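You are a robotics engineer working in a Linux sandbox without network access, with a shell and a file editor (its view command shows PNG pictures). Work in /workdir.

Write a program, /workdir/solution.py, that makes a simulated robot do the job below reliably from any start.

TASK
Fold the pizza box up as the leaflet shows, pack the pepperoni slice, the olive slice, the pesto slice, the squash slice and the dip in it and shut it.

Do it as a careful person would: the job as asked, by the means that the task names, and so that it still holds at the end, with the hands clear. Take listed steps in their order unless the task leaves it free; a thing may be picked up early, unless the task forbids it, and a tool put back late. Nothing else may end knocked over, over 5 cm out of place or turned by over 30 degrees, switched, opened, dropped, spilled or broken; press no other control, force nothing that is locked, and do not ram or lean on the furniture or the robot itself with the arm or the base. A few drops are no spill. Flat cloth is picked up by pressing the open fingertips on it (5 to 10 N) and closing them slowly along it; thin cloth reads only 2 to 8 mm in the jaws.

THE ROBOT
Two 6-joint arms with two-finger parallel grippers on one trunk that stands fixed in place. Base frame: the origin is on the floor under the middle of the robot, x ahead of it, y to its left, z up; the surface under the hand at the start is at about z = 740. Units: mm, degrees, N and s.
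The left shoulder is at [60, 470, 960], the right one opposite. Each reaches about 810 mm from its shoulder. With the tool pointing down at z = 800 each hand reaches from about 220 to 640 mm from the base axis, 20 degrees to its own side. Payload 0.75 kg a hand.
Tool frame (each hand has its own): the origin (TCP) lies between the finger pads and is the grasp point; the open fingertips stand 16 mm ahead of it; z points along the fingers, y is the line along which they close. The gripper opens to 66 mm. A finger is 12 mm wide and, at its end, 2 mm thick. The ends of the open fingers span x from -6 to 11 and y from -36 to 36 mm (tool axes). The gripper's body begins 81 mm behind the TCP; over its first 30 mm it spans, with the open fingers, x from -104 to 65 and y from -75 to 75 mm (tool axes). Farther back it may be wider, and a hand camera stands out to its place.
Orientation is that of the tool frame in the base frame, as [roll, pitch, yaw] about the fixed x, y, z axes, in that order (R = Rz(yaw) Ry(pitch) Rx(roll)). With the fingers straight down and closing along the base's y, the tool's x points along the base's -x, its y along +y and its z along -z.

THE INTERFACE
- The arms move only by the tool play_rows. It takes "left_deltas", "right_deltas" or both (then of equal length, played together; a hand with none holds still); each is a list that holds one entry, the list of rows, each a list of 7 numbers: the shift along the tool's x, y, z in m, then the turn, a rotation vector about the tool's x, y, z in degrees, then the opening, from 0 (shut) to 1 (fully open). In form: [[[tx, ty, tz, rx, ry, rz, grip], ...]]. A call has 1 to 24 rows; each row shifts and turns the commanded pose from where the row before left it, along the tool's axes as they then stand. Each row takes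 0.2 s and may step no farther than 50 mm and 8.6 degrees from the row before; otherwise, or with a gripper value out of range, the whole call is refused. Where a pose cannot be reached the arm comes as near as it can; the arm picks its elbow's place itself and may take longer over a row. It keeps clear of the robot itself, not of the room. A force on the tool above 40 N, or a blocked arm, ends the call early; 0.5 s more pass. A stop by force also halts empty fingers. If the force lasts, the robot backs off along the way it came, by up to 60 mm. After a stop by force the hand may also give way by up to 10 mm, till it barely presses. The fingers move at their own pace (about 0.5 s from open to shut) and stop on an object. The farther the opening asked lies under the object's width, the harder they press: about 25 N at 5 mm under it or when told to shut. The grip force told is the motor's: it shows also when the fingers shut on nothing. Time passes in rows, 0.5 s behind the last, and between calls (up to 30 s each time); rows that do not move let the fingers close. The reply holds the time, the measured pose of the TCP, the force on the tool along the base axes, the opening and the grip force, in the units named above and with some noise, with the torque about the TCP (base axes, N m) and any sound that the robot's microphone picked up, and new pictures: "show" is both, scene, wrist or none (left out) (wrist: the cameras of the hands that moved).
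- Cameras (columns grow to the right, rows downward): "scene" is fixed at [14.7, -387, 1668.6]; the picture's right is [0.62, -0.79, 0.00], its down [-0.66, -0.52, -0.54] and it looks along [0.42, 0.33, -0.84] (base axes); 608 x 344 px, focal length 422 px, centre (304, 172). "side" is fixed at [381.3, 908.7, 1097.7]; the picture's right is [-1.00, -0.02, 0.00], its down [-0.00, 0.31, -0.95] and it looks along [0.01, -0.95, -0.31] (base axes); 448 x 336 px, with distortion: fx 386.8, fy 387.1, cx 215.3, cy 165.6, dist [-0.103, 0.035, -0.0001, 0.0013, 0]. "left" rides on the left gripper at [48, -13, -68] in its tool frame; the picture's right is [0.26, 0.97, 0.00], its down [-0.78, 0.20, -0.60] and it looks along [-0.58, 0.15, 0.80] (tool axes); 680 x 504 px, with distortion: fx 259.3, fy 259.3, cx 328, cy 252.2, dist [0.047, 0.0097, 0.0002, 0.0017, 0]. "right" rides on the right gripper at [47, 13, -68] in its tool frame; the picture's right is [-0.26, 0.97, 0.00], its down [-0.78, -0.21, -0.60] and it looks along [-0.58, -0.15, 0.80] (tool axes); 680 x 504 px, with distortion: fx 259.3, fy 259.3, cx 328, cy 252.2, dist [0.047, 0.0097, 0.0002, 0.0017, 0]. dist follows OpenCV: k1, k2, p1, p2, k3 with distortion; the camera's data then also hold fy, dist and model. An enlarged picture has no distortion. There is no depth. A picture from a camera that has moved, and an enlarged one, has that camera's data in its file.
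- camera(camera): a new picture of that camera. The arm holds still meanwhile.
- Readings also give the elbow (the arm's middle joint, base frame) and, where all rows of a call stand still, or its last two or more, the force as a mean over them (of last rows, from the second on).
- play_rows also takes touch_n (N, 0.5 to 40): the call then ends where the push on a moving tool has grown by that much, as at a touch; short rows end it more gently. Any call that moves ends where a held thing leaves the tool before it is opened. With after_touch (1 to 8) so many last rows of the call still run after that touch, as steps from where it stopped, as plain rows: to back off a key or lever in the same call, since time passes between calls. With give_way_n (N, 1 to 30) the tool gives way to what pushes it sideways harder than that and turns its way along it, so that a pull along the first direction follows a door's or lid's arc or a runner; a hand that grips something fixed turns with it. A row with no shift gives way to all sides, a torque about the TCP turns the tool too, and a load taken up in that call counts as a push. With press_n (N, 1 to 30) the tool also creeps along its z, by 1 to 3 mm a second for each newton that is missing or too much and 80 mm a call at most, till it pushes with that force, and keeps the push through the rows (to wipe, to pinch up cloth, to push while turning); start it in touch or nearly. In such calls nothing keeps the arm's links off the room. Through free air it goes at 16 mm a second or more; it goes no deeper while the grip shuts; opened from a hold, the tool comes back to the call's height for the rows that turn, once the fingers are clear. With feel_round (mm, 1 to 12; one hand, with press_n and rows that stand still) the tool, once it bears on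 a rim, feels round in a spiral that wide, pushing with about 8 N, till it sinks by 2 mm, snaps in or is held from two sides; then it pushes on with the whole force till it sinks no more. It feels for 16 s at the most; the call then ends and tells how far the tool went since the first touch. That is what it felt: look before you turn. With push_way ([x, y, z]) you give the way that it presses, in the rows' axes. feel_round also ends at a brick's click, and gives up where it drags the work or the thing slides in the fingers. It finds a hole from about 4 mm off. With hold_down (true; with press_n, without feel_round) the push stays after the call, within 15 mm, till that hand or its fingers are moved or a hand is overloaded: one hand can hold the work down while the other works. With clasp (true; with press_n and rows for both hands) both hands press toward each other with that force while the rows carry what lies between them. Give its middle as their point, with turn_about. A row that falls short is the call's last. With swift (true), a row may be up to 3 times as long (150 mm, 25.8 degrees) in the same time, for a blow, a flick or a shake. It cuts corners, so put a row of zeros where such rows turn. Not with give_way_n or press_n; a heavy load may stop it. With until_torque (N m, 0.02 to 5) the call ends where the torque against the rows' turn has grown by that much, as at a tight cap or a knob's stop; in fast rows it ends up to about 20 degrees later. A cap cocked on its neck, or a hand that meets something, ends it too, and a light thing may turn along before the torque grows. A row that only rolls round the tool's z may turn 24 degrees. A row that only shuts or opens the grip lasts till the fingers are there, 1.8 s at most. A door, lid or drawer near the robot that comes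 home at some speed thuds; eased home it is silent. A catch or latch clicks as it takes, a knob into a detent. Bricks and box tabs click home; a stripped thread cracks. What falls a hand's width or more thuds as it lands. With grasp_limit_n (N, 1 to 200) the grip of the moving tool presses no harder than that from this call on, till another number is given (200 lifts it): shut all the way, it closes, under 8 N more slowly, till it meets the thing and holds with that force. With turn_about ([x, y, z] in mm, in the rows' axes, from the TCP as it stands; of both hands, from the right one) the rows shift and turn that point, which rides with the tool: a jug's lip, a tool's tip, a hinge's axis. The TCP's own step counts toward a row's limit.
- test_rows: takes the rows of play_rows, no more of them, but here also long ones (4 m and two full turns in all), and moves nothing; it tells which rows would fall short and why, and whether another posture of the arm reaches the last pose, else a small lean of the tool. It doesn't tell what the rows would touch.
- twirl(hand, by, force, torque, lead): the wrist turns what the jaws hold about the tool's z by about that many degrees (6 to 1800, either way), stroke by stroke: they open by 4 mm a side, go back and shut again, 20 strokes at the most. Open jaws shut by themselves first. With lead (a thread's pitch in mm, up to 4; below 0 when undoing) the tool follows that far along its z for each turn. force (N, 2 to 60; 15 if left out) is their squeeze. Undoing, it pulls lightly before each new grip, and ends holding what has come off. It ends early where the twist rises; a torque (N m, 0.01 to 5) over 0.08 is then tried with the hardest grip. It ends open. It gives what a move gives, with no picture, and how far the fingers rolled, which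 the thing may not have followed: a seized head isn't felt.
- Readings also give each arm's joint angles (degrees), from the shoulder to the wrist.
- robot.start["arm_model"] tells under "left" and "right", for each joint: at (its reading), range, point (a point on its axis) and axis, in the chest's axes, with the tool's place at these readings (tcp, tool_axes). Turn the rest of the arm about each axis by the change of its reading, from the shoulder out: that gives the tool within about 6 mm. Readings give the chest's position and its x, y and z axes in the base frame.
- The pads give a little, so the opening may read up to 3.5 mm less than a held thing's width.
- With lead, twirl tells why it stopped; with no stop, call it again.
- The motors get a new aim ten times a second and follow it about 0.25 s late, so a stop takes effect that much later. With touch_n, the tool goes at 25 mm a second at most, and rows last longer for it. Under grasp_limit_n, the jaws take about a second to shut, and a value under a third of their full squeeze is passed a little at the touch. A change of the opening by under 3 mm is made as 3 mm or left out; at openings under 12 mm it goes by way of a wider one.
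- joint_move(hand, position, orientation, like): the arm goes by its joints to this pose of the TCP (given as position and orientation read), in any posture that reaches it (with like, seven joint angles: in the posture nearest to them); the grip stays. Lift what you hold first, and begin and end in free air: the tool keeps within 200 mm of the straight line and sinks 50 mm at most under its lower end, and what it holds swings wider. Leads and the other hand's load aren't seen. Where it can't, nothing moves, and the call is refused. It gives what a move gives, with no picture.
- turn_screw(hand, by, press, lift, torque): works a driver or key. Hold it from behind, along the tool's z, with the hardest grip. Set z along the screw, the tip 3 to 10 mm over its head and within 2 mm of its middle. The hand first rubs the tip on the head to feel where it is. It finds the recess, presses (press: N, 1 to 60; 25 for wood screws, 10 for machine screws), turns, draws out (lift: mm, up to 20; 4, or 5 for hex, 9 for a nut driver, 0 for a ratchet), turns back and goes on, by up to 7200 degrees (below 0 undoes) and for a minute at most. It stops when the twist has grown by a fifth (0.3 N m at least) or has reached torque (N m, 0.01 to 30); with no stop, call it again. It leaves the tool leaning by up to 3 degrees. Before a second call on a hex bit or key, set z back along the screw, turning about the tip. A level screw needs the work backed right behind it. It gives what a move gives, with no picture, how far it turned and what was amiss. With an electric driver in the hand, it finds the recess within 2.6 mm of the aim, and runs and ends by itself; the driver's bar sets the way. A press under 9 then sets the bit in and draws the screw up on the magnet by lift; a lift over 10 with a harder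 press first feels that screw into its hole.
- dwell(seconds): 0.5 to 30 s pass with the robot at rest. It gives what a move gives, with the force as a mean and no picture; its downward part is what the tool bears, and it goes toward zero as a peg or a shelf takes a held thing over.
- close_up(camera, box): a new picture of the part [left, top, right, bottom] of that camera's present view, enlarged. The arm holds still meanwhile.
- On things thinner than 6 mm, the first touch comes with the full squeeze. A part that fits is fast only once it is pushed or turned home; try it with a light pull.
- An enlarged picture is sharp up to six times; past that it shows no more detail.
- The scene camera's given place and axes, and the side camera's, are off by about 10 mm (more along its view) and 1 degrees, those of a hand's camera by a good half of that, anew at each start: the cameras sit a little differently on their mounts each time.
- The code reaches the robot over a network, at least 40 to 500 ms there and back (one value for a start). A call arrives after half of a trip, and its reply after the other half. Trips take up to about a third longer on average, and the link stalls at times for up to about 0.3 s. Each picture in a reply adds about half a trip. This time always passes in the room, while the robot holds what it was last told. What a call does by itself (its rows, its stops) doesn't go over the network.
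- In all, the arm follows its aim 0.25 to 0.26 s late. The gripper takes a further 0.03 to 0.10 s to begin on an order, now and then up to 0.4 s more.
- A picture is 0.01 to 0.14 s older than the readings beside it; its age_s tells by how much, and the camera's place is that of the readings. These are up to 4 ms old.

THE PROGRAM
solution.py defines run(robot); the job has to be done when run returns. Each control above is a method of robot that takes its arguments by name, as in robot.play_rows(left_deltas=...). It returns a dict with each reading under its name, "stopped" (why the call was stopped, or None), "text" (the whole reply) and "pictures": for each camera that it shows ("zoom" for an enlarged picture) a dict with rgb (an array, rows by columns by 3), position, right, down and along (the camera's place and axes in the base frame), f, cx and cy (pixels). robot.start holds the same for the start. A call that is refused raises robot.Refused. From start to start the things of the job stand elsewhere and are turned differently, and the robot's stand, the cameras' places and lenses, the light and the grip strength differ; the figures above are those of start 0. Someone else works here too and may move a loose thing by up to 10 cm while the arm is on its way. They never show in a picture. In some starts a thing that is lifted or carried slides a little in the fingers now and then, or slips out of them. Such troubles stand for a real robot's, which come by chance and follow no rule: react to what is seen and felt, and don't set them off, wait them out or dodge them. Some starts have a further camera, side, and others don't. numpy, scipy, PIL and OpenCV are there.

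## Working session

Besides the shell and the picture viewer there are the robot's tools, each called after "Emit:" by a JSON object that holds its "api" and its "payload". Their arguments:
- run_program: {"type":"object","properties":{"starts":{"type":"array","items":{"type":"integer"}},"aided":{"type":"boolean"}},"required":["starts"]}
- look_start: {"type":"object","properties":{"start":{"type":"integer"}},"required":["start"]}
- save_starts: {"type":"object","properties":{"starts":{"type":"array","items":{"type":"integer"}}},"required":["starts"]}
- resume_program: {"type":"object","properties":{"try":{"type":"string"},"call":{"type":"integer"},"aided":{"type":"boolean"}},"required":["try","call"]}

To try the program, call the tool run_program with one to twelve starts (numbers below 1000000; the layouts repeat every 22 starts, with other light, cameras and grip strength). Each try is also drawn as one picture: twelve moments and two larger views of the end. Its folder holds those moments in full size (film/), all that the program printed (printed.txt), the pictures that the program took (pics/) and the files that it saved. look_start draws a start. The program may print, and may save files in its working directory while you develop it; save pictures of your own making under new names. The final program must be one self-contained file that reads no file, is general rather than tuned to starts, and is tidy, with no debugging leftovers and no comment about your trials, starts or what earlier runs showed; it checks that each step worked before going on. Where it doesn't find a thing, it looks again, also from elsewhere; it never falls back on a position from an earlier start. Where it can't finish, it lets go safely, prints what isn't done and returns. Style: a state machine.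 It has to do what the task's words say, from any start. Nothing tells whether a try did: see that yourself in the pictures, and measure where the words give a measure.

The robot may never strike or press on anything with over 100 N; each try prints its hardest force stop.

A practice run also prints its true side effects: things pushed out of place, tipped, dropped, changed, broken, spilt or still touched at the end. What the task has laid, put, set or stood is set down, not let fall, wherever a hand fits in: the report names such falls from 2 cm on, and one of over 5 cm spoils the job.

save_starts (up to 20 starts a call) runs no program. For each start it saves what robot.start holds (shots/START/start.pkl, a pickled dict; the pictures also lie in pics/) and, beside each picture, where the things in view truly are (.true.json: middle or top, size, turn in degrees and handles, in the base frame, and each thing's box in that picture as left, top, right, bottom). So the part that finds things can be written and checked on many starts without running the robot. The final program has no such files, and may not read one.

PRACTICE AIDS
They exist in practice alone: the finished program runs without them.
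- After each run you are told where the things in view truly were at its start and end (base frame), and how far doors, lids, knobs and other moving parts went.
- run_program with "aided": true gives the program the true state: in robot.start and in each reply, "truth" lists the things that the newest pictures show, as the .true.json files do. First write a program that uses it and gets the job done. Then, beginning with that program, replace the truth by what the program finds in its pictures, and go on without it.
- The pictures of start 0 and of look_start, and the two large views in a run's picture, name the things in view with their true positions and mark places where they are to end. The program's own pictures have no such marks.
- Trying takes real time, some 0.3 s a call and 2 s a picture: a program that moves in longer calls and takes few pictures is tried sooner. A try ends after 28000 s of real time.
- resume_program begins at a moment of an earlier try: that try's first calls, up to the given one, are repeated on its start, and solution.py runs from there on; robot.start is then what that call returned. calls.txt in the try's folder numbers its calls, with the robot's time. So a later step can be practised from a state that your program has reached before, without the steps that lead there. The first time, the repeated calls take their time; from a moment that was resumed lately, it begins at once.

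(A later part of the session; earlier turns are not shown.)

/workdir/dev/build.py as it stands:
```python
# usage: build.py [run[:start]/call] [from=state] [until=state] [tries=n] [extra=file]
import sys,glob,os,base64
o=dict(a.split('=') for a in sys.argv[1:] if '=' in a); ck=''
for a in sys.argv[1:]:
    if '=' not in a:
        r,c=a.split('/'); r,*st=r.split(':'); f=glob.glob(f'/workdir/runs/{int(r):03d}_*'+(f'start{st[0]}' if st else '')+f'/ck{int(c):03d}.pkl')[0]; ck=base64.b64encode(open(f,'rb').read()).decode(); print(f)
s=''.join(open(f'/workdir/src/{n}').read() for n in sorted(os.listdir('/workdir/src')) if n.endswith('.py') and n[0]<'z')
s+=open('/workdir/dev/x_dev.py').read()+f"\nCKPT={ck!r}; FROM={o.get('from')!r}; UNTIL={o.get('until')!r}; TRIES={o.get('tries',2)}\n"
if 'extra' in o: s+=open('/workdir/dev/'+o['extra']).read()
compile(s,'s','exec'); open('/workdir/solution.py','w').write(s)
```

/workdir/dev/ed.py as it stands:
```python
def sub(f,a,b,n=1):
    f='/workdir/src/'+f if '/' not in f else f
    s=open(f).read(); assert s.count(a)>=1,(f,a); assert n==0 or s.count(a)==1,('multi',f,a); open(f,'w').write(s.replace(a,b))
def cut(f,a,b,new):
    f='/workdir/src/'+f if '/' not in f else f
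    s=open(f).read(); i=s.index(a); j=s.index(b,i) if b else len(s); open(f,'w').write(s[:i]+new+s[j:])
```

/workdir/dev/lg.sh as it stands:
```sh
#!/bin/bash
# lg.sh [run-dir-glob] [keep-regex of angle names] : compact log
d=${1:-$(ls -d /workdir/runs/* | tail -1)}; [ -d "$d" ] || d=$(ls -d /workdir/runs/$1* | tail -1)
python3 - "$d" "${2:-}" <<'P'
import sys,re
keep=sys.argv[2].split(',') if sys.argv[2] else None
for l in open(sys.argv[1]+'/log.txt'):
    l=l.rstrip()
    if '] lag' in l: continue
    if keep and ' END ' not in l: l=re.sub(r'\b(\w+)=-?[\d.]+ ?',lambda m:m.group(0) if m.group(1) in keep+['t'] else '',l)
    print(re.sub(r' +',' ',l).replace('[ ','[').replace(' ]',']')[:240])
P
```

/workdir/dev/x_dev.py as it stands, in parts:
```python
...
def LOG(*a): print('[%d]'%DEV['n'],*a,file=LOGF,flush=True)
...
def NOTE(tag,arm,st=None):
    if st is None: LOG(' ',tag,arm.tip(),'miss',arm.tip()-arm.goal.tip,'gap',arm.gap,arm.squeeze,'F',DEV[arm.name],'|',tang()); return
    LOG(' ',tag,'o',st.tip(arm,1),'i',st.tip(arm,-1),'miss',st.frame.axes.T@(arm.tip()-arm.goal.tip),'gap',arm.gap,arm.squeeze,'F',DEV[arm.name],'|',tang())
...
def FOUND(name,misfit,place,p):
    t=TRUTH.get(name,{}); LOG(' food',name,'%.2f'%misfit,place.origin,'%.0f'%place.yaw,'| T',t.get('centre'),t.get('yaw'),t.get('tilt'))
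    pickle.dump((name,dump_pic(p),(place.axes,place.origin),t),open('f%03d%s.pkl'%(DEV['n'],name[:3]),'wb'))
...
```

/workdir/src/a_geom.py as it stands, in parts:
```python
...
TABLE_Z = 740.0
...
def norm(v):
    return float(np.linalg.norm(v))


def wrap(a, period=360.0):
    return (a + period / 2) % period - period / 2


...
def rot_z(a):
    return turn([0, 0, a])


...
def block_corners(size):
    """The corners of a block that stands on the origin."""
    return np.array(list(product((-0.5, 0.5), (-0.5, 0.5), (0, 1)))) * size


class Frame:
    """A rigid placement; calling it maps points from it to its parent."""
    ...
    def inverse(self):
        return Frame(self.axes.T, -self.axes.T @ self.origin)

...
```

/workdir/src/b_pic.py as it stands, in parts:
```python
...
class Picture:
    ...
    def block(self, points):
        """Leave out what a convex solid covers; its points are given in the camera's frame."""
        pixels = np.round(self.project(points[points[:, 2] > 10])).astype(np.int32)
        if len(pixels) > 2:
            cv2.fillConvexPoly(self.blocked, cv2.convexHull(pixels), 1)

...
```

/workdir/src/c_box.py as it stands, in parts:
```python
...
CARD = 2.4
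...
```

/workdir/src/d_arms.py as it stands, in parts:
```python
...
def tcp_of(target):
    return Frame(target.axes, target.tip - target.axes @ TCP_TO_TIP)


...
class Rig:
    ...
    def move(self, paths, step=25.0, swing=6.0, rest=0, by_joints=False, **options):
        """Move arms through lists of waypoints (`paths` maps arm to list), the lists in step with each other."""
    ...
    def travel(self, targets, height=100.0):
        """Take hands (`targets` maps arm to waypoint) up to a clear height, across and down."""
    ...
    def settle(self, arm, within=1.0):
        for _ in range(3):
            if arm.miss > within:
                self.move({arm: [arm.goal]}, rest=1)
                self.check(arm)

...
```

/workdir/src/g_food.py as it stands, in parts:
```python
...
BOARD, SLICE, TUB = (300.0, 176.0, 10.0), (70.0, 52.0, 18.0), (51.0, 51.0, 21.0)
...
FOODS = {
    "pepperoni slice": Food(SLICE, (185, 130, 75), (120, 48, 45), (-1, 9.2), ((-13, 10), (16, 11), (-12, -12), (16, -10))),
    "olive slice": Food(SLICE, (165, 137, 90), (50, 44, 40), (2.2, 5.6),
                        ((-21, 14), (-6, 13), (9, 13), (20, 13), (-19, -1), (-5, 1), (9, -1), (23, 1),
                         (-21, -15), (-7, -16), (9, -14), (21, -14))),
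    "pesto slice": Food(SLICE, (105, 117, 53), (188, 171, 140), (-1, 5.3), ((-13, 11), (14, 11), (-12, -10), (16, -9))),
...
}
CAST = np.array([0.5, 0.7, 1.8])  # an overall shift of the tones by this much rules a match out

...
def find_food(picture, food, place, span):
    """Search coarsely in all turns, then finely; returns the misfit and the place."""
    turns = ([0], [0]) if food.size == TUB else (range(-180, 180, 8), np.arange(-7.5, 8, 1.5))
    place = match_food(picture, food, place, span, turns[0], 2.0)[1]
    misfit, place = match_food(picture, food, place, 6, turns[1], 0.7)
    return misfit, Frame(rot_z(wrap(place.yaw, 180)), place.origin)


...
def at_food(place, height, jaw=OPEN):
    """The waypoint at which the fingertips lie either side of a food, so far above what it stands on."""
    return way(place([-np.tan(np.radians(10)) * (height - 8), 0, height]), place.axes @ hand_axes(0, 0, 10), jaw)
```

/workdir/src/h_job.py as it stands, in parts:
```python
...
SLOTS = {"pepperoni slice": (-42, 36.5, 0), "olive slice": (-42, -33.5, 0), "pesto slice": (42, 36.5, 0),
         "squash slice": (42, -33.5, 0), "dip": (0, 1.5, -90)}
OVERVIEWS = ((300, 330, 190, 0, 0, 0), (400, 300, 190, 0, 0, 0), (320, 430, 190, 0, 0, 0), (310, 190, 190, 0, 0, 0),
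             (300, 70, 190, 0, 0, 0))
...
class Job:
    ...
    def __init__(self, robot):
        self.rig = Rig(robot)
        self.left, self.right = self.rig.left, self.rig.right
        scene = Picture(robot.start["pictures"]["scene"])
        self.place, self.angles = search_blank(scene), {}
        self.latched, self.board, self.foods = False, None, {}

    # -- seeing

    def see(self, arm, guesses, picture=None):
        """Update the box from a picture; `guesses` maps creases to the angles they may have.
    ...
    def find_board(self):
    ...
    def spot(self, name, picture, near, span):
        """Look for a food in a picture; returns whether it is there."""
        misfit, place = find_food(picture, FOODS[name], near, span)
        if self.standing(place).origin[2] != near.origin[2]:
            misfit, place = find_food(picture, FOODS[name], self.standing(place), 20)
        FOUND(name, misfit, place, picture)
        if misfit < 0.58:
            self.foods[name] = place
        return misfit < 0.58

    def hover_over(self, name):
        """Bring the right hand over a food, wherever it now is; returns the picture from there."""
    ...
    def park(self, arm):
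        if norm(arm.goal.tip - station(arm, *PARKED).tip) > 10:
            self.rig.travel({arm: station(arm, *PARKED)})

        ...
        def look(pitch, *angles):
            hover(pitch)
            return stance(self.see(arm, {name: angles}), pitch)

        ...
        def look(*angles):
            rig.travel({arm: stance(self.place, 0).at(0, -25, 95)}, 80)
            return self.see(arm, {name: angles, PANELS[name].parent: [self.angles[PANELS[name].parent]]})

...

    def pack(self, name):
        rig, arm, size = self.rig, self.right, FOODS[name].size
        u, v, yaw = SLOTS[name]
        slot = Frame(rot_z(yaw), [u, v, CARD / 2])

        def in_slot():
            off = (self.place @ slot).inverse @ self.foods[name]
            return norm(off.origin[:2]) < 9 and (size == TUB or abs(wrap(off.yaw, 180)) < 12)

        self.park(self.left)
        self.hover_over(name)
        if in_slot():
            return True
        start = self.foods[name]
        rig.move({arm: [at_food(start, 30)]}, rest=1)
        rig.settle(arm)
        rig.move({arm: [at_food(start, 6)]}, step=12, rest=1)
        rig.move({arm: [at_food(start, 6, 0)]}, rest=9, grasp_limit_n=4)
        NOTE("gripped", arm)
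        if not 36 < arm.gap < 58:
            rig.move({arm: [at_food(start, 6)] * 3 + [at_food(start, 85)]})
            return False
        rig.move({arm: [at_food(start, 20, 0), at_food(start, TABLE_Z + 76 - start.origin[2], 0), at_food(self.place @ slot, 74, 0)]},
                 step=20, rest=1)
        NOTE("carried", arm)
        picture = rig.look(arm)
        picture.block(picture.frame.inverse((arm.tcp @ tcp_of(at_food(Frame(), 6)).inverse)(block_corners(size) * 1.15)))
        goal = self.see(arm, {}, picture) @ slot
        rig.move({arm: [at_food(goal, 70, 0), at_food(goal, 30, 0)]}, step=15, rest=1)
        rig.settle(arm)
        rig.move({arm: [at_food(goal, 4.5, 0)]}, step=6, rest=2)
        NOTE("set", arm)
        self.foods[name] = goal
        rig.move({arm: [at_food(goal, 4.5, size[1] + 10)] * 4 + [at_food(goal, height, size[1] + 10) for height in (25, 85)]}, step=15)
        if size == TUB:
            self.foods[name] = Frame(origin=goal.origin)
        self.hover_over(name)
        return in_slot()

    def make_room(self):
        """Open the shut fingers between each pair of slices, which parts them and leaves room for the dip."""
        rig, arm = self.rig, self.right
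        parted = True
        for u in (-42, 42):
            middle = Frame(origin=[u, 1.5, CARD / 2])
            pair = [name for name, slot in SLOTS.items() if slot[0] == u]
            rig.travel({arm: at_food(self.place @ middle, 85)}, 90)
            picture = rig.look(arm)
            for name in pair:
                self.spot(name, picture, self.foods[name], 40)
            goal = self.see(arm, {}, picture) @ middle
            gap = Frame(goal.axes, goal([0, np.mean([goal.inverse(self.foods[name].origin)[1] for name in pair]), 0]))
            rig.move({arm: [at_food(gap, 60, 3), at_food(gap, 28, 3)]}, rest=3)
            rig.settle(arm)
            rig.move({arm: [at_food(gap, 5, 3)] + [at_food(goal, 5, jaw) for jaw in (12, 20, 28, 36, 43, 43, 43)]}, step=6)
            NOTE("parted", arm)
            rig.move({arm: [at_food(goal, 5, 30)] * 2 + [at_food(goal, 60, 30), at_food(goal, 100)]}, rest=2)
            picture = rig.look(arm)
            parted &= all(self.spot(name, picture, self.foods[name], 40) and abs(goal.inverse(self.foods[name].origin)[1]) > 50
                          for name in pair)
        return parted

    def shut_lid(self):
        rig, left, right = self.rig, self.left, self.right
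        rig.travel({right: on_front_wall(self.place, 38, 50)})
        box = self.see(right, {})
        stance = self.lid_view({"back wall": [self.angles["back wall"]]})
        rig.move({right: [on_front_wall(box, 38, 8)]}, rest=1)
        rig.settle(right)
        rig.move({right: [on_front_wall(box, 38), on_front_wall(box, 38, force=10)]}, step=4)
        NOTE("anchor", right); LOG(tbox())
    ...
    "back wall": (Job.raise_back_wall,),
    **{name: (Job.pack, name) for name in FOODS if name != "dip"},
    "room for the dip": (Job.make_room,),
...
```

```bash
cd /workdir/dev; cat > /tmp/e.py <<'E'
import sys; sys.path.insert(0,'/workdir/dev')
from ed import *
sub('g_food.py','[0.5, 0.7, 1.8]','[0.42, 0.6, 1.8]')
sub('h_job.py','''at_food(self.place @ slot, 74, 0)]},
                 step=20, rest=1)''','''at_food(self.place @ LOOKOUT, 74, 0)]},
                 step=20, rest=1)''')
sub('h_job.py','''        rig.move({arm: [at_food(goal, 70, 0), at_food(goal, 30, 0)]}, step=15, rest=1)''','''        rig.move({arm: [at_food(goal, 70, 0), at_food(goal, 30, 0)]}, step=15, swing=8, rest=1)''')
sub('h_job.py','OVERVIEWS =','LOOKOUT = Frame(origin=[-45, -30, CARD / 2])\nOVERVIEWS =')
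sub('h_job.py','''        for u in (-42, 42):
            middle = Frame(origin=[u, 1.5, CARD / 2])
            pair = [name for name, slot in SLOTS.items() if slot[0] == u]
            rig.travel({arm: at_food(self.place @ middle, 85)}, 90)
            picture = rig.look(arm)
            for name in pair:
                self.spot(name, picture, self.foods[name], 40)
            goal = self.see(arm, {}, picture) @ middle
''','''        rig.travel({arm: at_food(self.place @ LOOKOUT, 100)}, 90)
        box = self.see(arm, {})
        for u in (-42, 42):
            goal = box @ Frame(origin=[u, 1.5, CARD / 2])
            pair = [name for name, slot in SLOTS.items() if slot[0] == u]
''')
sub('h_job.py',"rig.move({arm: [at_food(gap, 60, 3), at_food(gap, 28, 3)]}, rest=3)","rig.move({arm: [at_food(gap, 90, 3), at_food(gap, 28, 3)]}, rest=3)")
E
python3 /tmp/e.py; python3 build.py 52/578
```

```text
/workdir/runs/052_start8/ck578.pkl
```

Emit:
{"api": "resume_program", "payload": {"try": "052_start8", "call": 578, "aided": true}}

```text
start 8: the program ran to its end; ended at 1424 s after 65 calls; force stops 0; side effects: none; picture: runs/053_start8/film.png
truly, at the start (base frame, mm): pizza box middle [355.0, 49.0, 741.0], turned 3.0 degrees; pepperoni slice middle [326.0, -290.0, 759.0], turned -89.0 degrees; pizza box inside top [355.0, 50.0, 742.0], turned 3.0 degrees; olive slice middle [332.0, -380.0, 759.0], turned -88.0 degrees; pesto slice middle [434.0, -284.0, 759.0], turned -84.0 degrees; squash slice middle [440.0, -374.0, 759.0], turned -88.0 degrees; dip middle [539.0, -323.0, 760.0], turned -87.0 degrees; pizza box left front ear middle [245.0, -78.0, 741.0], turned to -0.0 degrees (shut 90.0, open 0.0); pizza box front wall middle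 [361.0, -72.0, 741.0], turned to -0.0 degrees (shut 90.0, open 0.0); pizza box left side middle [239.0, 44.0, 741.0], turned to 0.0 degrees (shut 90.0, open 0.0); pizza box wall top middle [362.0, -100.0, 741.0], turned to -0.0 degrees (shut 90.0, open 0.0); pizza box inner wall middle [363.0, -128.0, 741.0], turned to -0.0 degrees (shut 90.0, open 0.0); pizza box right front ear middle [477.0, -68.0, 741.0], turned to -0.0 degrees (shut 90.0, open 0.0); pizza box right side middle [472.0, 54.0, 741.0], turned to 0.0 degrees (shut 90.0, open 0.0); pizza box left back ear middle [234.0, 164.0, 741.0], turned to 0.0 degrees (shut 90.0, open 0.0); pizza box back wall middle [350.0, 170.0, 741.0], turned to -0.0 degrees (shut 90.0, open 0.0)
truly, at the end (base frame, mm): pizza box middle [398.0, -78.0, 741.0], turned -1.0 degrees; pepperoni slice middle [366.0, -22.0, 751.0], turned -96.0 degrees; pizza box inside top [398.0, -77.0, 742.0], turned -1.0 degrees; olive slice middle [362.0, -126.0, 751.0], turned -86.0 degrees; pesto slice middle [447.0, -23.0, 751.0], turned -95.0 degrees; squash slice middle [442.0, -132.0, 751.0], turned -86.0 degrees; dip middle [539.0, -323.0, 760.0], turned -87.0 degrees; pizza box right side middle [490.0, -80.0, 767.0], turned to 89.3 degrees (shut 90.0, open 0.0); pizza box wall top middle [396.0, -171.0, 792.0], turned to 91.2 degrees (shut 90.0, open 0.0); pizza box inner wall middle [396.0, -168.0, 767.0], turned to 88.0 degrees (shut 90.0, open 0.0); pizza box front wall middle [396.0, -174.0, 767.0], turned to 89.4 degrees (shut 90.0, open 0.0); pizza box right back ear middle [464.0, 14.0, 767.0], turned to 88.0 degrees (shut 90.0, open 0.0); pizza box left side middle [307.0, -76.0, 767.0], turned to 89.3 degrees (shut 90.0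, open 0.0); pizza box lid flap middle [404.0, 221.0, 868.0], turned to 74.8 degrees (shut 90.0, open 0.0); pizza box left back ear middle [336.0, 16.0, 767.0], turned to 89.5 degrees (shut 90.0, open 0.0); pizza box back wall middle [401.0, 40.0, 753.0], turned to 27.9 degrees (shut 90.0, open 0.0)
truly, parts that move: pizza box left front ear turns from 90 (shut) to 0 (open) degrees: -0 at the start, -0 to 89.6 on the way, 89.6 at the end; pizza box front wall turns from 90 (shut) to 0 (open) degrees: -0 at the start, -0 to 89.4 on the way, 89.4 at the end; pizza box left side turns from 90 (shut) to 0 (open) degrees: 0 at the start, 0 to 89.3 on the way, 89.3 at the end; pizza box wall top turns from 90 (shut) to 0 (open) degrees: -0 at the start, -0 to 91.2 on the way, 91.2 at the end; pizza box inner wall turns from 90 (shut) to 0 (open) degrees: -0 at the start, -0 to 88 on the way, 88 at the end; pizza box right front ear turns from 90 (shut) to 0 (open) degrees: -0 at the start, -0 to -0 on the way, -0 at the end; pizza box right side turns from 90 (shut) to 0 (open) degrees: 0 at the start, 0 to 89.3 on the way, 89.3 at the end; pizza box left back ear turns from 90 (shut) to 0 (open) degrees: 0 at the start, 0 to 89.5 on the way, 89.5 at the end
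FAILED room for the dip
calls 643 ns=89.3 nfe=89.6 wt=91.2 iw=88 fw=89.4 nbe=89.5 lf=74.8 fs=89.3 bw=27.9 fbe=88 ffe=89.6 lid=-1 fg=90.7 ng=83.8
```

```bash
cd /workdir; dev/lg.sh "" lf | grep -v "tuck r" | cut -c1-170
```

```text
[578] STATE pesto slice t=1292
[580] food pesto slice 0.25 [430.4 -283.4 750.] 7 | T [434.0, -284.0, 759.0] -84.0 0
[582] food pesto slice 0.18 [429.8 -283.5 750.] 6 | T [434.0, -284.0, 759.0] -84.0 0
[588] gripped [430.7 -284.1 756.4] miss [0.6 -0.6 0.4] gap 45.2 2.1 F [-6. -4. 3.] | lf=74.8 
[589] carried [335.4 -107.3 814.8] miss [-3. -0.7 -1.6] gap 45.1 2.7 F [-6. -10. 1.] | lf=74.8 
[590] see r 90 102 [395.5 -77.5] -1.1 lf=73 | T ([398.0, -78.0], -1.0, 0) lf=74.8 
[595] set [437.9 -41.5 748.2] miss [-0.9 -0.1 1.3] gap 45.2 3.1 F [-10. -13. 4.] | lf=74.8 
[598] food pesto slice 0.20 [437.6 -40.7 742.4] -1 | T [443.0, -42.0, 751.0] -91.0 0
[598] END pesto slice True ([398.0, -78.0], -1.0, 0)
[598] STATE squash slice t=1331
[600] food squash slice 0.28 [436. -372. 750.] 2 | T [440.0, -374.0, 759.0] -88.0 0
[602] food squash slice 0.24 [435.3 -373.3 750.] 2 | T [440.0, -374.0, 759.0] -88.0 0
[608] gripped [439.7 -373.2 757.] miss [4. 0.1 1.] gap 51.7 3.5 F [-5. -1. 2.] | lf=74.8 
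[609] carried [340.4 -106.9 816.2] miss [2.1 -0.6 -0.2] gap 51.7 3.4 F [-7. -10. 1.] | lf=74.8 
[610] see r 95 105 [395.7 -77.3] -1.1 lf=73 | T ([398.0, -78.0], -1.0, 0) lf=74.8 
[612] set [439.4 -110.6 748.9] miss [1.7 0.8 1.8] gap 51.9 4.0 F [-8. -8. 6.] | lf=74.8 
[615] food squash slice 0.27 [435.8 -110.1 742.4] -1 | T [440.0, -111.0, 751.0] -91.0 0
[615] END squash slice True ([398.0, -78.0], -1.0, 0)
[615] STATE room for the dip t=1368
[617] see r 121 125 [395.8 -76.9] -1.1 lf=73 | T ([398.0, -78.0], -1.0, 0) lf=74.8 
[619] parted [357.1 -64.8 758.9] miss [2.7 9.7 11.2] gap 42.7 0.0 F [-0. 2. 13.] | 
[621] food pepperoni slice 0.32 [357. -42. 742.4] -1 | T [361.0, -44.0, 751.0] -91.0 0
[626] parted [439.3 -73. 752.6] miss [0.9 3.2 4.8] gap 42.8 0.1 F [-2. -2. 4.] | 
[628] food pesto slice 0.31 [441. -22.9 742.4] -6 | T [446.0, -23.0, 751.0] -95.0 0
[628] food squash slice 0.29 [437.2 -124. 742.4] 3 | T [442.0, -126.0, 751.0] -87.0 0
[628] END room for the dip False ([398.0, -78.0], -1.0, 0)
[628] STATE room for the dip t=1394
[630] see r 117 128 [396. -77.1] -1.1 lf=73 | T ([398.0, -78.0], -1.0, 0) lf=74.8 
[634] parted [356. -72.8 750.1] miss [1.4 1.7 2.6] gap 43.2 0.0 F [-6. -10. 4.] | 
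[636] food pepperoni slice 0.49 [361.4 -21.6 742.4] -6 | T [366.0, -22.0, 751.0] -96.0 0
[636] food olive slice 0.41 [356.5 -123.9 742.4] 3 | T [362.0, -126.0, 751.0] -86.0 0
[641] parted [438.5 -76.5 746.6] miss [-0.1 -0.4 -1.] gap 42.8 0.0 F [9. 11. -4.] | 
[643] food pesto slice 0.33 [441.1 -22.2 742.4] -5 | T [447.0, -23.0, 751.0] -95.0 0
[643] food squash slice 0.30 [437.5 -129.3 742.4] 3 | T [442.0, -132.0, 751.0] -86.0 0
[643] END room for the dip False ([398.0, -78.0], -1.0, 0)
```

```bash
cd /workdir/dev
cat > /tmp/e.py <<'E'
import sys; sys.path.insert(0,'/workdir/dev')
from ed import *
cut('h_job.py','SLOTS =','LOOKOUT =','''MIDDLE_V = 1.5
SLOTS = {"pepperoni slice": (-42, 37), "olive slice": (-42, -37), "pesto slice": (42, 37), "squash slice": (42, -37)}
''')
cut('h_job.py','    def pack(self, name):','    def shut_lid(self):','''    def pack(self, name):
        rig, arm, size = self.rig, self.right, FOODS[name].size
        slot = self.slots[name]

        def in_slot():
            off = (self.place @ slot).inverse @ self.foods[name]
            return norm(off.origin[:2]) < 9 and (size == TUB or abs(wrap(off.yaw, 180)) < 12)

        self.park(self.left)
        self.hover_over(name)
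        if in_slot():
            return True
        start = self.foods[name]
        rig.move({arm: [at_food(start, 30)]}, rest=1)
        rig.settle(arm)
        rig.move({arm: [at_food(start, 6)]}, step=12, rest=1)
        rig.move({arm: [at_food(start, 6, 0)]}, rest=9, grasp_limit_n=4)
        NOTE("gripped", arm)
        if not 36 < arm.gap < 58:
            rig.move({arm: [at_food(start, 6)] * 3 + [at_food(start, 85)]})
            return False
        path = [at_food(start, 20, 0), at_food(start, TABLE_Z + 76 - start.origin[2], 0), at_food(self.place @ LOOKOUT, 74, 0)]
        rig.move({arm: path}, step=20, rest=1)
        NOTE("carried", arm)
        picture, held = rig.look(arm), arm.tcp @ tcp_of(at_food(Frame(), 6)).inverse
        misfit, found = find_food(picture, FOODS[name], held, 14)
        slid = held.inverse(found.origin)[0] * (misfit < MISFIT)
        FOUND(name, misfit, held.inverse @ found, picture)
        picture.block(picture.frame.inverse(held(block_corners(size) * 1.15 + [slid, 0, 0])))
        self.foods[name] = self.see(arm, {}, picture) @ slot
        goal = self.foods[name] @ Frame(origin=[-slid, 0, 0])
        rig.move({arm: [at_food(goal, 70, 0), at_food(goal, 30, 0)]}, step=15, swing=8, rest=1)
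        rig.settle(arm)
        rig.move({arm: [at_food(goal, 4, 0)]}, step=6, rest=2)
        NOTE("set", arm)
        rig.move({arm: [at_food(goal, height, 61) for height in (4, 4, 4, 4, 25, 85)]}, step=15)
        self.foods[name] = Frame(self.place.axes, self.foods[name].origin)
        self.hover_over(name)
        return in_slot()

    def make_room(self):
        """Open the shut fingers between each pair of slices, which parts them and leaves room for the dip."""
        rig, arm = self.rig, self.right
        rig.travel({arm: at_food(self.place @ LOOKOUT, 100)}, 90)
        box = self.see(arm, {}) @ Frame(origin=[0, MIDDLE_V, CARD / 2])

        def inner_edge(name):
            """The v of a slice's corner next to the dip."""
            return (box.inverse @ self.foods[name])(-np.sign([*SLOTS[name], 0]) * SLICE / 2)[1]

        for side in (-1, 1):
            pair = [name for name, (u, _) in SLOTS.items() if u * side > 0]
            for attempt in range(4):
                rig.travel({arm: at_food(box @ Frame(origin=[42 * side - 12, 0, 0]), 105)}, 90)
                picture = rig.look(arm)
                if not all(self.spot(name, picture, self.foods[name], 45) for name in pair):
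                    return False
                LOG("edges", [inner_edge(name) for name in pair])
                if inner_edge(pair[0]) - inner_edge(pair[1]) > 57:
                    break
                if attempt == 3:
                    return False
                u, v, _ = np.mean([box.inverse(self.foods[name].origin) for name in pair], 0)
                gap, goal = (box @ Frame(origin=[u + 5 - side * (3 + 4 * attempt), across, 0]) for across in (v, 0))
                rig.move({arm: [at_food(gap, 90, 0), at_food(gap, 28, 0)]}, rest=5, grasp_limit_n=4)
                rig.settle(arm)
                jaws = [12, 20, 28, 36] + [44 + 2 * attempt] * 3
                rig.move({arm: [at_food(gap, 3.5, 0)] + [at_food(goal, 3.5, jaw) for jaw in jaws]}, step=6)
                NOTE("parted", arm)
                rig.move({arm: [at_food(goal, height, 30) for height in (3.5, 3.5, 60)]})
        edges = np.array([inner_edge(name) for name in SLOTS])
        self.slots["dip"].origin[1] = MIDDLE_V + (edges[edges > 0].min() + edges[edges < 0].max()) / 2
        return True

''')
sub('h_job.py','''        self.latched, self.board, self.foods = False, None, {}
''','''        self.latched, self.board, self.foods = False, None, {}
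        self.slots = {name: Frame(origin=[u, MIDDLE_V + v, CARD / 2]) for name, (u, v) in SLOTS.items()}
        self.slots["dip"] = Frame(rot_z(-90), [0, MIDDLE_V, CARD / 2])
''')
sub('h_job.py','misfit < 0.58','misfit < MISFIT',0)
sub('g_food.py','CAST =','MISFIT = 0.58\nCAST =')
sub('h_job.py','for name in FOODS if name != "dip"}','for name in SLOTS}')
E
python3 /tmp/e.py; cat > p2.py <<'E'
def PATCH(job):
    job.slots = {name: Frame(origin=[u, MIDDLE_V + v, CARD / 2]) for name, (u, v) in SLOTS.items()}
    job.slots["dip"] = Frame(rot_z(-90), [0, MIDDLE_V, CARD / 2])
    if not getattr(job,'board',None): job.foods={}; job.board=None; job.find_board()
E
python3 build.py 49/529 from="pepperoni slice" extra=p2.py
```

```text
/workdir/runs/049_start8/ck529.pkl
```

Emit:
{"api": "resume_program", "payload": {"try": "049_start8", "call": 529, "aided": true}}

```text
start 8: the program ran to its end; ended at 1374 s after 93 calls; force stops 0; side effects: none; picture: runs/054_start8/film.png
truly, at the start (base frame, mm): pizza box middle [355.0, 49.0, 741.0], turned 3.0 degrees; pepperoni slice middle [326.0, -290.0, 759.0], turned -89.0 degrees; pizza box inside top [355.0, 50.0, 742.0], turned 3.0 degrees; olive slice middle [332.0, -380.0, 759.0], turned -88.0 degrees; pesto slice middle [434.0, -284.0, 759.0], turned -84.0 degrees; squash slice middle [440.0, -374.0, 759.0], turned -88.0 degrees; dip middle [539.0, -323.0, 760.0], turned -87.0 degrees; pizza box left front ear middle [245.0, -78.0, 741.0], turned to -0.0 degrees (shut 90.0, open 0.0); pizza box front wall middle [361.0, -72.0, 741.0], turned to -0.0 degrees (shut 90.0, open 0.0); pizza box left side middle [239.0, 44.0, 741.0], turned to 0.0 degrees (shut 90.0, open 0.0); pizza box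 wall top middle [362.0, -100.0, 741.0], turned to -0.0 degrees (shut 90.0, open 0.0); pizza box inner wall middle [363.0, -128.0, 741.0], turned to -0.0 degrees (shut 90.0, open 0.0); pizza box right front ear middle [477.0, -68.0, 741.0], turned to -0.0 degrees (shut 90.0, open 0.0); pizza box right side middle [472.0, 54.0, 741.0], turned to 0.0 degrees (shut 90.0, open 0.0); pizza box left back ear middle [234.0, 164.0, 741.0], turned to 0.0 degrees (shut 90.0, open 0.0); pizza box back wall middle [350.0, 170.0, 741.0], turned to -0.0 degrees (shut 90.0, open 0.0)
truly, at the end (base frame, mm): pizza box middle [398.0, -78.0, 741.0], turned -1.0 degrees; pepperoni slice middle [360.0, -18.0, 751.0], turned -92.0 degrees; pizza box inside top [398.0, -77.0, 742.0], turned -1.0 degrees; olive slice middle [359.0, -129.0, 751.0], turned -89.0 degrees; pesto slice middle [442.0, -40.0, 751.0], turned -91.0 degrees; squash slice middle [444.0, -113.0, 751.0], turned -91.0 degrees; dip middle [539.0, -323.0, 760.0], turned -87.0 degrees; pizza box left side middle [306.0, -76.0, 767.0], turned to 89.3 degrees (shut 90.0, open 0.0); pizza box left back ear middle [336.0, 17.0, 767.0], turned to 88.9 degrees (shut 90.0, open 0.0); pizza box left front ear middle [334.0, -170.0, 767.0], turned to 89.6 degrees (shut 90.0, open 0.0); pizza box wall top middle [396.0, -171.0, 792.0], turned to 91.2 degrees (shut 90.0, open 0.0); pizza box inner wall middle [396.0, -168.0, 767.0], turned to 88.0 degrees (shut 90.0, open 0.0); pizza box front wall middle [396.0, -174.0, 767.0], turned to 89.4 degrees (shut 90.0, open 0.0); pizza box lid flap middle [404.0, 220.0, 868.0], turned to 74.8 degrees (shut 90.0, open 0.0); pizza box back wall middle [400.0, 40.0, 753.0], turned to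 28.1 degrees (shut 90.0, open 0.0); pizza box right side middle [490.0, -80.0, 767.0], turned to 89.3 degrees (shut 90.0, open 0.0)
truly, parts that move: pizza box left front ear turns from 90 (shut) to 0 (open) degrees: -0 at the start, -0 to 89.6 on the way, 89.6 at the end; pizza box front wall turns from 90 (shut) to 0 (open) degrees: -0 at the start, -0 to 89.4 on the way, 89.4 at the end; pizza box left side turns from 90 (shut) to 0 (open) degrees: 0 at the start, 0 to 89.3 on the way, 89.3 at the end; pizza box wall top turns from 90 (shut) to 0 (open) degrees: -0 at the start, -0 to 91.2 on the way, 91.2 at the end; pizza box inner wall turns from 90 (shut) to 0 (open) degrees: -0 at the start, -0 to 88 on the way, 88 at the end; pizza box right front ear turns from 90 (shut) to 0 (open) degrees: -0 at the start, -0 to 89.6 on the way, 89.6 at the end; pizza box right side turns from 90 (shut) to 0 (open) degrees: 0 at the start, 0 to 89.3 on the way, 89.3 at the end; pizza box left back ear turns from 90 (shut) to 0 (open) degrees: 0 at the start, 0 to 89.5 on the way, 88.9 at the end
FAILED room for the dip
calls 622 wt=91.2 iw=88 fw=89.4 ffe=89.6 ns=89.3 fs=89.3 nbe=88.9 fbe=88 lf=74.8 lid=-1 bw=28.1 fg=90.7 ng=83.8 nfe=89.6
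```

```bash
cd /workdir; dev/lg.sh "" lf | grep -v "tuck r\|STATE\|carried\|see r" | cut -c1-150
```

```text
[531] board 1.968961807423346 [432.5 -327.5 740.] 4.0
[534] food pepperoni slice 0.10 [323.3 -289. 750.] 1 | T [326.0, -290.0, 759.0] -89.0 0
[536] food pepperoni slice 0.12 [322.6 -288.3 750.] 2 | T [326.0, -290.0, 759.0] -89.0 0
[539] gripped [324.1 -287.9 755.5] miss [1.2 0.4 -0.5] gap 43.2 4.9 F [-2. -1. 1.] | lf=74.8 
[541] food pepperoni slice 0.52 [-0.6 1.3 0.] -1 | T [340.0, -105.0, 817.0] -91.0 0
[546] set [354.4 -36.8 747.6] miss [-1.4 1. 1.1] gap 43.2 4.9 F [-6. -9. 5.] | 
[549] food pepperoni slice 0.30 [357.3 -36.5 742.4] -1 | T [359.0, -38.0, 751.0] -91.0 0
[549] END pepperoni slice True ([398.0, -78.0], -1.0, 0)
[551] food olive slice 0.15 [328.2 -378.8 750.] 2 | T [332.0, -380.0, 759.0] -88.0 0
[553] food olive slice 0.18 [328.2 -378.8 750.] 3 | T [332.0, -380.0, 759.0] -88.0 0
[556] gripped [330.3 -377.8 756.6] miss [1.8 0.9 0.6] gap 50.0 3.2 F [-1. 1. 3.] | lf=74.8 
[558] food olive slice 0.64 [-4.8 1.7 -0.] 1 | T [342.0, -109.0, 811.0] -91.0 3
[563] set [355.7 -109.1 749.6] miss [1.7 2.7 3.4] gap 50.2 4.2 F [-9. -10. 6.] | lf=74.8 
[566] food olive slice 0.36 [353.6 -108.6 742.4] -1 | T [358.0, -110.0, 751.0] -91.0 0
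[566] END olive slice True ([398.0, -78.0], -1.0, 0)
[568] food pesto slice 0.22 [430.4 -283.4 750.] 7 | T [434.0, -284.0, 759.0] -84.0 0
[570] food pesto slice 0.17 [429.7 -282.8 750.] 6 | T [434.0, -284.0, 759.0] -84.0 0
[576] gripped [432.4 -282.5 756.7] miss [2.4 0.3 0.7] gap 43.7 4.3 F [-1. -2. 3.] | lf=74.8 
[578] food pesto slice 0.65 [-2.7 -0.9 0.] 1 | T [341.0, -107.0, 821.0] -91.0 0
[583] set [438.4 -39.7 748.6] miss [-0.8 -0.2 1.8] gap 43.9 4.3 F [-12. -13. 6.] | lf=74.8 
[586] food pesto slice 0.20 [435.9 -39.3 742.4] -2 | T [442.0, -40.0, 751.0] -91.0 0
[586] END pesto slice True ([398.0, -78.0], -1.0, 0)
[588] food squash slice 0.25 [436. -372. 750.] 2 | T [440.0, -374.0, 759.0] -88.0 0
[590] food squash slice 0.23 [435.3 -373.3 750.] 2 | T [440.0, -374.0, 759.0] -88.0 0
[596] gripped [437.9 -372.6 757.4] miss [2.2 0.7 1.4] gap 51.7 5.9 F [-5. -2. 4.] | lf=74.8 
[598] food squash slice 0.52 [-2.7 0.7 -0.] 0 | T [341.0, -108.0, 819.0] -91.0 0
[603] set [440.4 -112.2 749.2] miss [0.3 1.2 2.9] gap 51.7 5.4 F [-9. -8. 6.] | lf=74.8 
[606] food squash slice 0.27 [438.8 -111.3 742.4] -1 | T [444.0, -113.0, 751.0] -91.0 0
[606] END squash slice True ([398.0, -78.0], -1.0, 0)
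[610] food pepperoni slice 0.48 [356.5 -37.2 742.4] -3 | T [359.0, -38.0, 751.0] -91.0 0
[610] food olive slice 0.38 [352.9 -108.5 742.4] -2 | T [358.0, -110.0, 751.0] -91.0 0
[610] edges [np.float64(10.626779641084184), np.float64(-8.498622566625045)]
[615] parted [363.1 -73.2 747.5] miss [-0.3 1.7 1.3] gap 43.4 0.0 F [3. 6. 0.] | 
[618] food pepperoni slice 0.67 [357.4 -17.9 742.4] -3 | T [360.0, -18.0, 751.0] -92.0 0
[618] END room for the dip False ([398.0, -78.0], -1.0, 0)
[622] food pepperoni slice 0.64 [357.4 -17.9 742.4] -3 | T [360.0, -18.0, 751.0] -92.0 0
[622] END room for the dip False ([398.0, -78.0], -1.0, 0)
```

```bash
cd /workdir/dev; cat > /tmp/e.py <<'E'
import sys; sys.path.insert(0,'/workdir/dev')
from ed import *
sub('h_job.py','''                rig.travel({arm: at_food(box @ Frame(origin=[42 * side - 12, 0, 0]), 105)}, 90)
''','''                rig.move({arm: [at_food(box @ Frame(origin=[42 * side - 5, 0, 0]), 120, 0)]}, rest=8, grasp_limit_n=4)
''')
sub('h_job.py','at_food(gap, 28, 0)]}, rest=5, grasp_limit_n=4)','at_food(gap, 28, 0)]}, rest=1)')
sub('h_job.py','rest=9, grasp_limit_n=4)','rest=9, grasp_limit_n=3)')
sub('h_job.py','[0] * (misfit < MISFIT)','[0] * (misfit < 0.8)')
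E
python3 /tmp/e.py; python3 build.py 54/606
```

```text
/workdir/runs/054_start8/ck606.pkl
```

Emit:
{"api": "resume_program", "payload": {"try": "054_start8", "call": 606, "aided": true}}

```text
start 8: the program ran to its end; ended at 1510 s after 68 calls; force stops 0; side effects: none; picture: runs/055_start8/film.png
truly, at the start (base frame, mm): pizza box middle [355.0, 49.0, 741.0], turned 3.0 degrees; pepperoni slice middle [326.0, -290.0, 759.0], turned -89.0 degrees; pizza box inside top [355.0, 50.0, 742.0], turned 3.0 degrees; olive slice middle [332.0, -380.0, 759.0], turned -88.0 degrees; pesto slice middle [434.0, -284.0, 759.0], turned -84.0 degrees; squash slice middle [440.0, -374.0, 759.0], turned -88.0 degrees; dip middle [539.0, -323.0, 760.0], turned -87.0 degrees; pizza box left front ear middle [245.0, -78.0, 741.0], turned to -0.0 degrees (shut 90.0, open 0.0); pizza box front wall middle [361.0, -72.0, 741.0], turned to -0.0 degrees (shut 90.0, open 0.0); pizza box left side middle [239.0, 44.0, 741.0], turned to 0.0 degrees (shut 90.0, open 0.0); pizza box wall top middle [362.0, -100.0, 741.0], turned to -0.0 degrees (shut 90.0, open 0.0); pizza box inner wall middle [363.0, -128.0, 741.0], turned to -0.0 degrees (shut 90.0, open 0.0); pizza box right front ear middle [477.0, -68.0, 741.0], turned to -0.0 degrees (shut 90.0, open 0.0); pizza box right side middle [472.0, 54.0, 741.0], turned to 0.0 degrees (shut 90.0, open 0.0); pizza box left back ear middle [234.0, 164.0, 741.0], turned to 0.0 degrees (shut 90.0, open 0.0); pizza box back wall middle [350.0, 170.0, 741.0], turned to -0.0 degrees (shut 90.0, open 0.0)
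truly, at the end (base frame, mm): pizza box middle [400.0, -80.0, 741.0], turned -1.0 degrees; pepperoni slice middle [362.0, -21.0, 751.0], turned -90.0 degrees; pizza box inside top [400.0, -79.0, 742.0], turned -1.0 degrees; olive slice middle [360.0, -131.0, 751.0], turned -91.0 degrees; pesto slice middle [444.0, -24.0, 751.0], turned -91.0 degrees; squash slice middle [449.0, -135.0, 751.0], turned -87.0 degrees; dip middle [400.0, -78.0, 753.0], turned -178.0 degrees; pizza box wall top middle [398.0, -173.0, 792.0], turned to 91.1 degrees (shut 90.0, open 0.0); pizza box lid flap middle [398.0, -166.0, 790.0], turned to 90.9 degrees (shut 90.0, open 0.0); pizza box front wall middle [398.0, -176.0, 767.0], turned to 89.4 degrees (shut 90.0, open 0.0); pizza box inner wall middle [398.0, -170.0, 767.0], turned to 88.1 degrees (shut 90.0, open 0.0); pizza box lid middle [400.0, -73.0, 801.0], turned to 86.9 degrees (shut 90.0, open 0.0); serving board middle [434.0, -329.0, 745.0], turned -87.0 degrees; pizza box left lid wing middle [312.0, -77.0, 782.0], turned to 87.8 degrees (shut 90.0, open 0.0); pizza box right lid wing middle [487.0, -81.0, 782.0], turned to 90.7 degrees (shut 90.0, open 0.0); pizza box left side middle [308.0, -79.0, 767.0], turned to 89.4 degrees (shut 90.0, open 0.0)
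truly, parts that move: pizza box left front ear turns from 90 (shut) to 0 (open) degrees: -0 at the start, -0 to 90.9 on the way, 89.6 at the end; pizza box front wall turns from 90 (shut) to 0 (open) degrees: -0 at the start, -0 to 90.5 on the way, 89.4 at the end; pizza box left side turns from 90 (shut) to 0 (open) degrees: 0 at the start, 0 to 89.4 on the way, 89.4 at the end; pizza box wall top turns from 90 (shut) to 0 (open) degrees: -0 at the start, -0 to 91.2 on the way, 91.1 at the end; pizza box inner wall turns from 90 (shut) to 0 (open) degrees: -0 at the start, -0 to 88.1 on the way, 88.1 at the end; pizza box right front ear turns from 90 (shut) to 0 (open) degrees: -0 at the start, -0 to 90.9 on the way, 89.6 at the end; pizza box right side turns from 90 (shut) to 0 (open) degrees: 0 at the start, 0 to 89.3 on the way, 89.3 at the end; pizza box left back ear turns from 90 (shut) to 0 (open) degrees: 0 at the start, 0 to 89.5 on the way, 88.9 at the end
calls 674 wt=91.1 iw=88.1 fw=89.4 fs=89.3 ns=89.4 fbe=87.9 lf=90.9 nbe=88.9 bw=27.7 ffe=89.6 lid=86.9 fg=90.7 ng=87.8 nfe=89.6
```

```bash
cd /workdir; dev/lg.sh "" lf,lid | grep -v "tuck r\|STATE\|carried\|\] (\[" | cut -c1-150
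```

```text
[608] see r 119 125 [395.5 -77.3] -1.2 lf=73 lid=0 | T ([398.0, -78.0], -1.0, 0) lf=74.8 
[610] food pepperoni slice 0.35 [357.3 -37.2 742.4] -1 | T [359.0, -38.0, 751.0] -91.0 0
[610] food olive slice 0.40 [353.4 -109.9 742.4] -2 | T [358.0, -111.0, 751.0] -91.0 0
[610] edges [np.float64(11.681181983188715), np.float64(-9.63962265062047)]
[615] parted [366.7 -72.3 750.] miss [2.6 2.7 4.1] gap 44.4 0.0 F [1. 2. 1.] | 
[618] food pepperoni slice 0.38 [355.6 -17.9 742.4] 1 | T [360.0, -19.0, 751.0] -90.0 0
[618] food olive slice 0.41 [353.9 -126.6 742.4] -1 | T [358.0, -129.0, 751.0] -91.0 0
[618] edges [np.float64(32.4541049790122), np.float64(-25.702843448587615)]
[620] food pesto slice 0.20 [435.9 -39.3 742.4] -1 | T [441.0, -40.0, 751.0] -91.0 0
[620] food squash slice 0.31 [438.8 -111.3 742.4] -3 | T [443.0, -113.0, 751.0] -91.0 0
[620] edges [np.float64(10.934603900473377), np.float64(-7.877815192050029)]
[622] parted [441.6 -75.6 748.8] miss [1.5 1. 2.8] gap 43.9 0.0 F [-2. -1. 3.] | lf=74.7 
[625] food pesto slice 0.21 [437.3 -22. 742.4] -2 | T [443.0, -22.0, 751.0] -91.0 0
[625] food squash slice 0.34 [442.6 -128. 742.4] 1 | T [447.0, -130.0, 751.0] -87.0 0
[625] edges [np.float64(28.8119226366125), np.float64(-26.871115702928087)]
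[629] parted [439.7 -76.6 748.] miss [1. -0. 2.] gap 45.6 0.0 F [0. 1. -1.] | lf=74.7 
[632] food pesto slice 0.22 [437.3 -21.3 742.4] -2 | T [443.0, -22.0, 751.0] -91.0 0
[632] food squash slice 0.33 [442.6 -130. 742.4] 1 | T [447.0, -132.0, 751.0] -87.0 0
[632] edges [np.float64(29.820187937435232), np.float64(-28.869166660881184)]
[632] END room for the dip True ([398.0, -78.0], -1.0, 0)
[634] food dip 0.43 [528. -320.7 750.] 0 | T [539.0, -323.0, 760.0] -87.0 0
[636] food dip 0.18 [535.4 -322. 750.] 0 | T [539.0, -323.0, 760.0] -87.0 0
[641] gripped [537.8 -322. 756.7] miss [2. 0. 0.7] gap 48.1 3.2 F [-10. -2. 2.] | lf=74.7 lid=-1.2 
[643] food dip 0.48 [-2.7 0.7 0.] 0 | T [339.0, -107.0, 823.0] -87.0 0
[643] see r 97 107 [395.9 -76.5] -1.4 lf=73 lid=0 | T ([398.0, -78.0], -1.0, 0) lf=74.7 
[645] set [395.6 -75.8 747.4] miss [0.2 0.3 1.] gap 48.1 3.3 F [2. 3. 5.] | 
[648] food dip 0.30 [396.1 -74. 742.4] -1 | T [399.0, -75.0, 753.0] -178.0 0
[648] END dip True ([398.0, -78.0], -1.0, 0)
[650] see r 90 90 [396.1 -77.8] -1.2 lf=73 lid=0 | T ([398.0, -78.0], -1.0, 0) lf=74.7 
[652] see l 248 310 [394. -74.3] -1.2 lf=75 lid=1 | T ([398.0, -78.0], -1.0, 0) lf=74.7 
[657] anchor [393.6 -166.9 794.8] miss [-0.7 -0.5 -1.8] gap 64.1 0.1 F [5. 1. 14.] | lf=74.7 
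[659] under o [197.8 -4.3 72.7] i [196.4 -4.2 74.1] miss [-0.8 -4.3 2.] gap 2.0 0.2 F [-6. 2. 4.] | lf=74.7 lid=-1.2 
[660] upright o [-16.6 8.1 206.8] i [-18. 8.1 208.2] miss [-1.6 8.1 2.4] gap 2.0 0.1 F [-9. 8. -1.] | lf=74.7 lid=7.4 
[661] lid o [-117.1 5.8 107.7] i [-118.5 5.8 109.] miss [-0.3 5.8 1.8] gap 1.9 0.0 F [-8. 12. 4.] | lf=74.7 lid=64.2 
[662] tuck l o [-117.9 5.5 108.1] i [-119.3 5.5 109.5] miss [-1.1 5.5 2.2] gap 2.0 0.5 F [-4. 7. 4.] | lf=75.8 lid=64.1 
[663] tuck l o [-118.1 5.4 108.2] i [-119.4 5.4 109.6] miss [-1.3 5.4 2.3] gap 1.9 0.1 F [-6. 6. 5.] | lf=79.9 lid=64.1 
[664] tuck l o [-118.5 5. 106.6] i [-119.9 5. 108.] miss [-0.8 5. 2.8] gap 2.0 0.0 F [-10. 13. 4.] | lf=91.1 lid=64.8 
[665] tuck l o [-122.5 5. 96.3] i [-123.8 5. 97.7] miss [-0.5 5. 3.] gap 1.9 0.1 F [-9. 12. 6.] | lf=96.2 lid=69.8 
[666] tuck l o [-125.5 4.8 86.8] i [-126.9 4.8 88.2] miss [-0.8 4.8 2.2] gap 1.9 0.1 F [-10. 12. 6.] | lf=99 lid=74.2 
[667] tuck l o [-128.2 3.4 82.8] i [-129.6 3.4 84.2] miss [-1.4 3.4 7.] gap 1.9 0.0 F [-11. 14. 8.] | lf=96.5 lid=76.2 
[668] free o [-128.1 3.6 78.1] i [-129.5 3.6 79.5] miss [-1.3 3.6 2.3] gap 2.0 0.1 F [-9. 11. 4.] | lf=94.6 lid=79.9 
[669] home o [-131.9 2.4 62.] i [-132. 2.4 62.2] miss [-2. 2.4 8.1] gap 0.2 0.2 F [0. 1. 16.] | lf=91.8 lid=87.1 
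[670] off o [-130.5 1.9 69.2] i [-131.8 1.9 70.6] miss [-1.9 1.9 4.6] gap 2.0 0.0 F [12. -15. -9.] | lf=90.9 lid=86.9 
[671] off o [-126.1 3.8 181.3] i [-127.5 3.8 182.7] miss [2.2 4.1 2.7] gap 2.0 0.0 F [2. -2. -7.] | lf=90.9 lid=86.9 
[672] off o [-127.7 3.9 190.8] i [-129.1 3.9 192.3] miss [0.6 4.2 12.2] gap 2.0 0.0 F [4. -4. -3.] | lf=90.9 lid=86.9 
[674] see l 288 301 [396.4 -76.1] -1.0 lf=90 lid=86 | T ([400.0, -80.0], -1.0, 0) lf=90.9 lid=86.9 
[674] END shut True wt=91.1 iw=88.1 fw=89.4 fs=89.3 ns=89.4 fbe=87.9 lf=90.9 nbe=88.9 bw=27.7 ffe=89.6 lid=86.9 fg=90.7 ng=87.8 nfe=89.6 ([400.0, -80.
```

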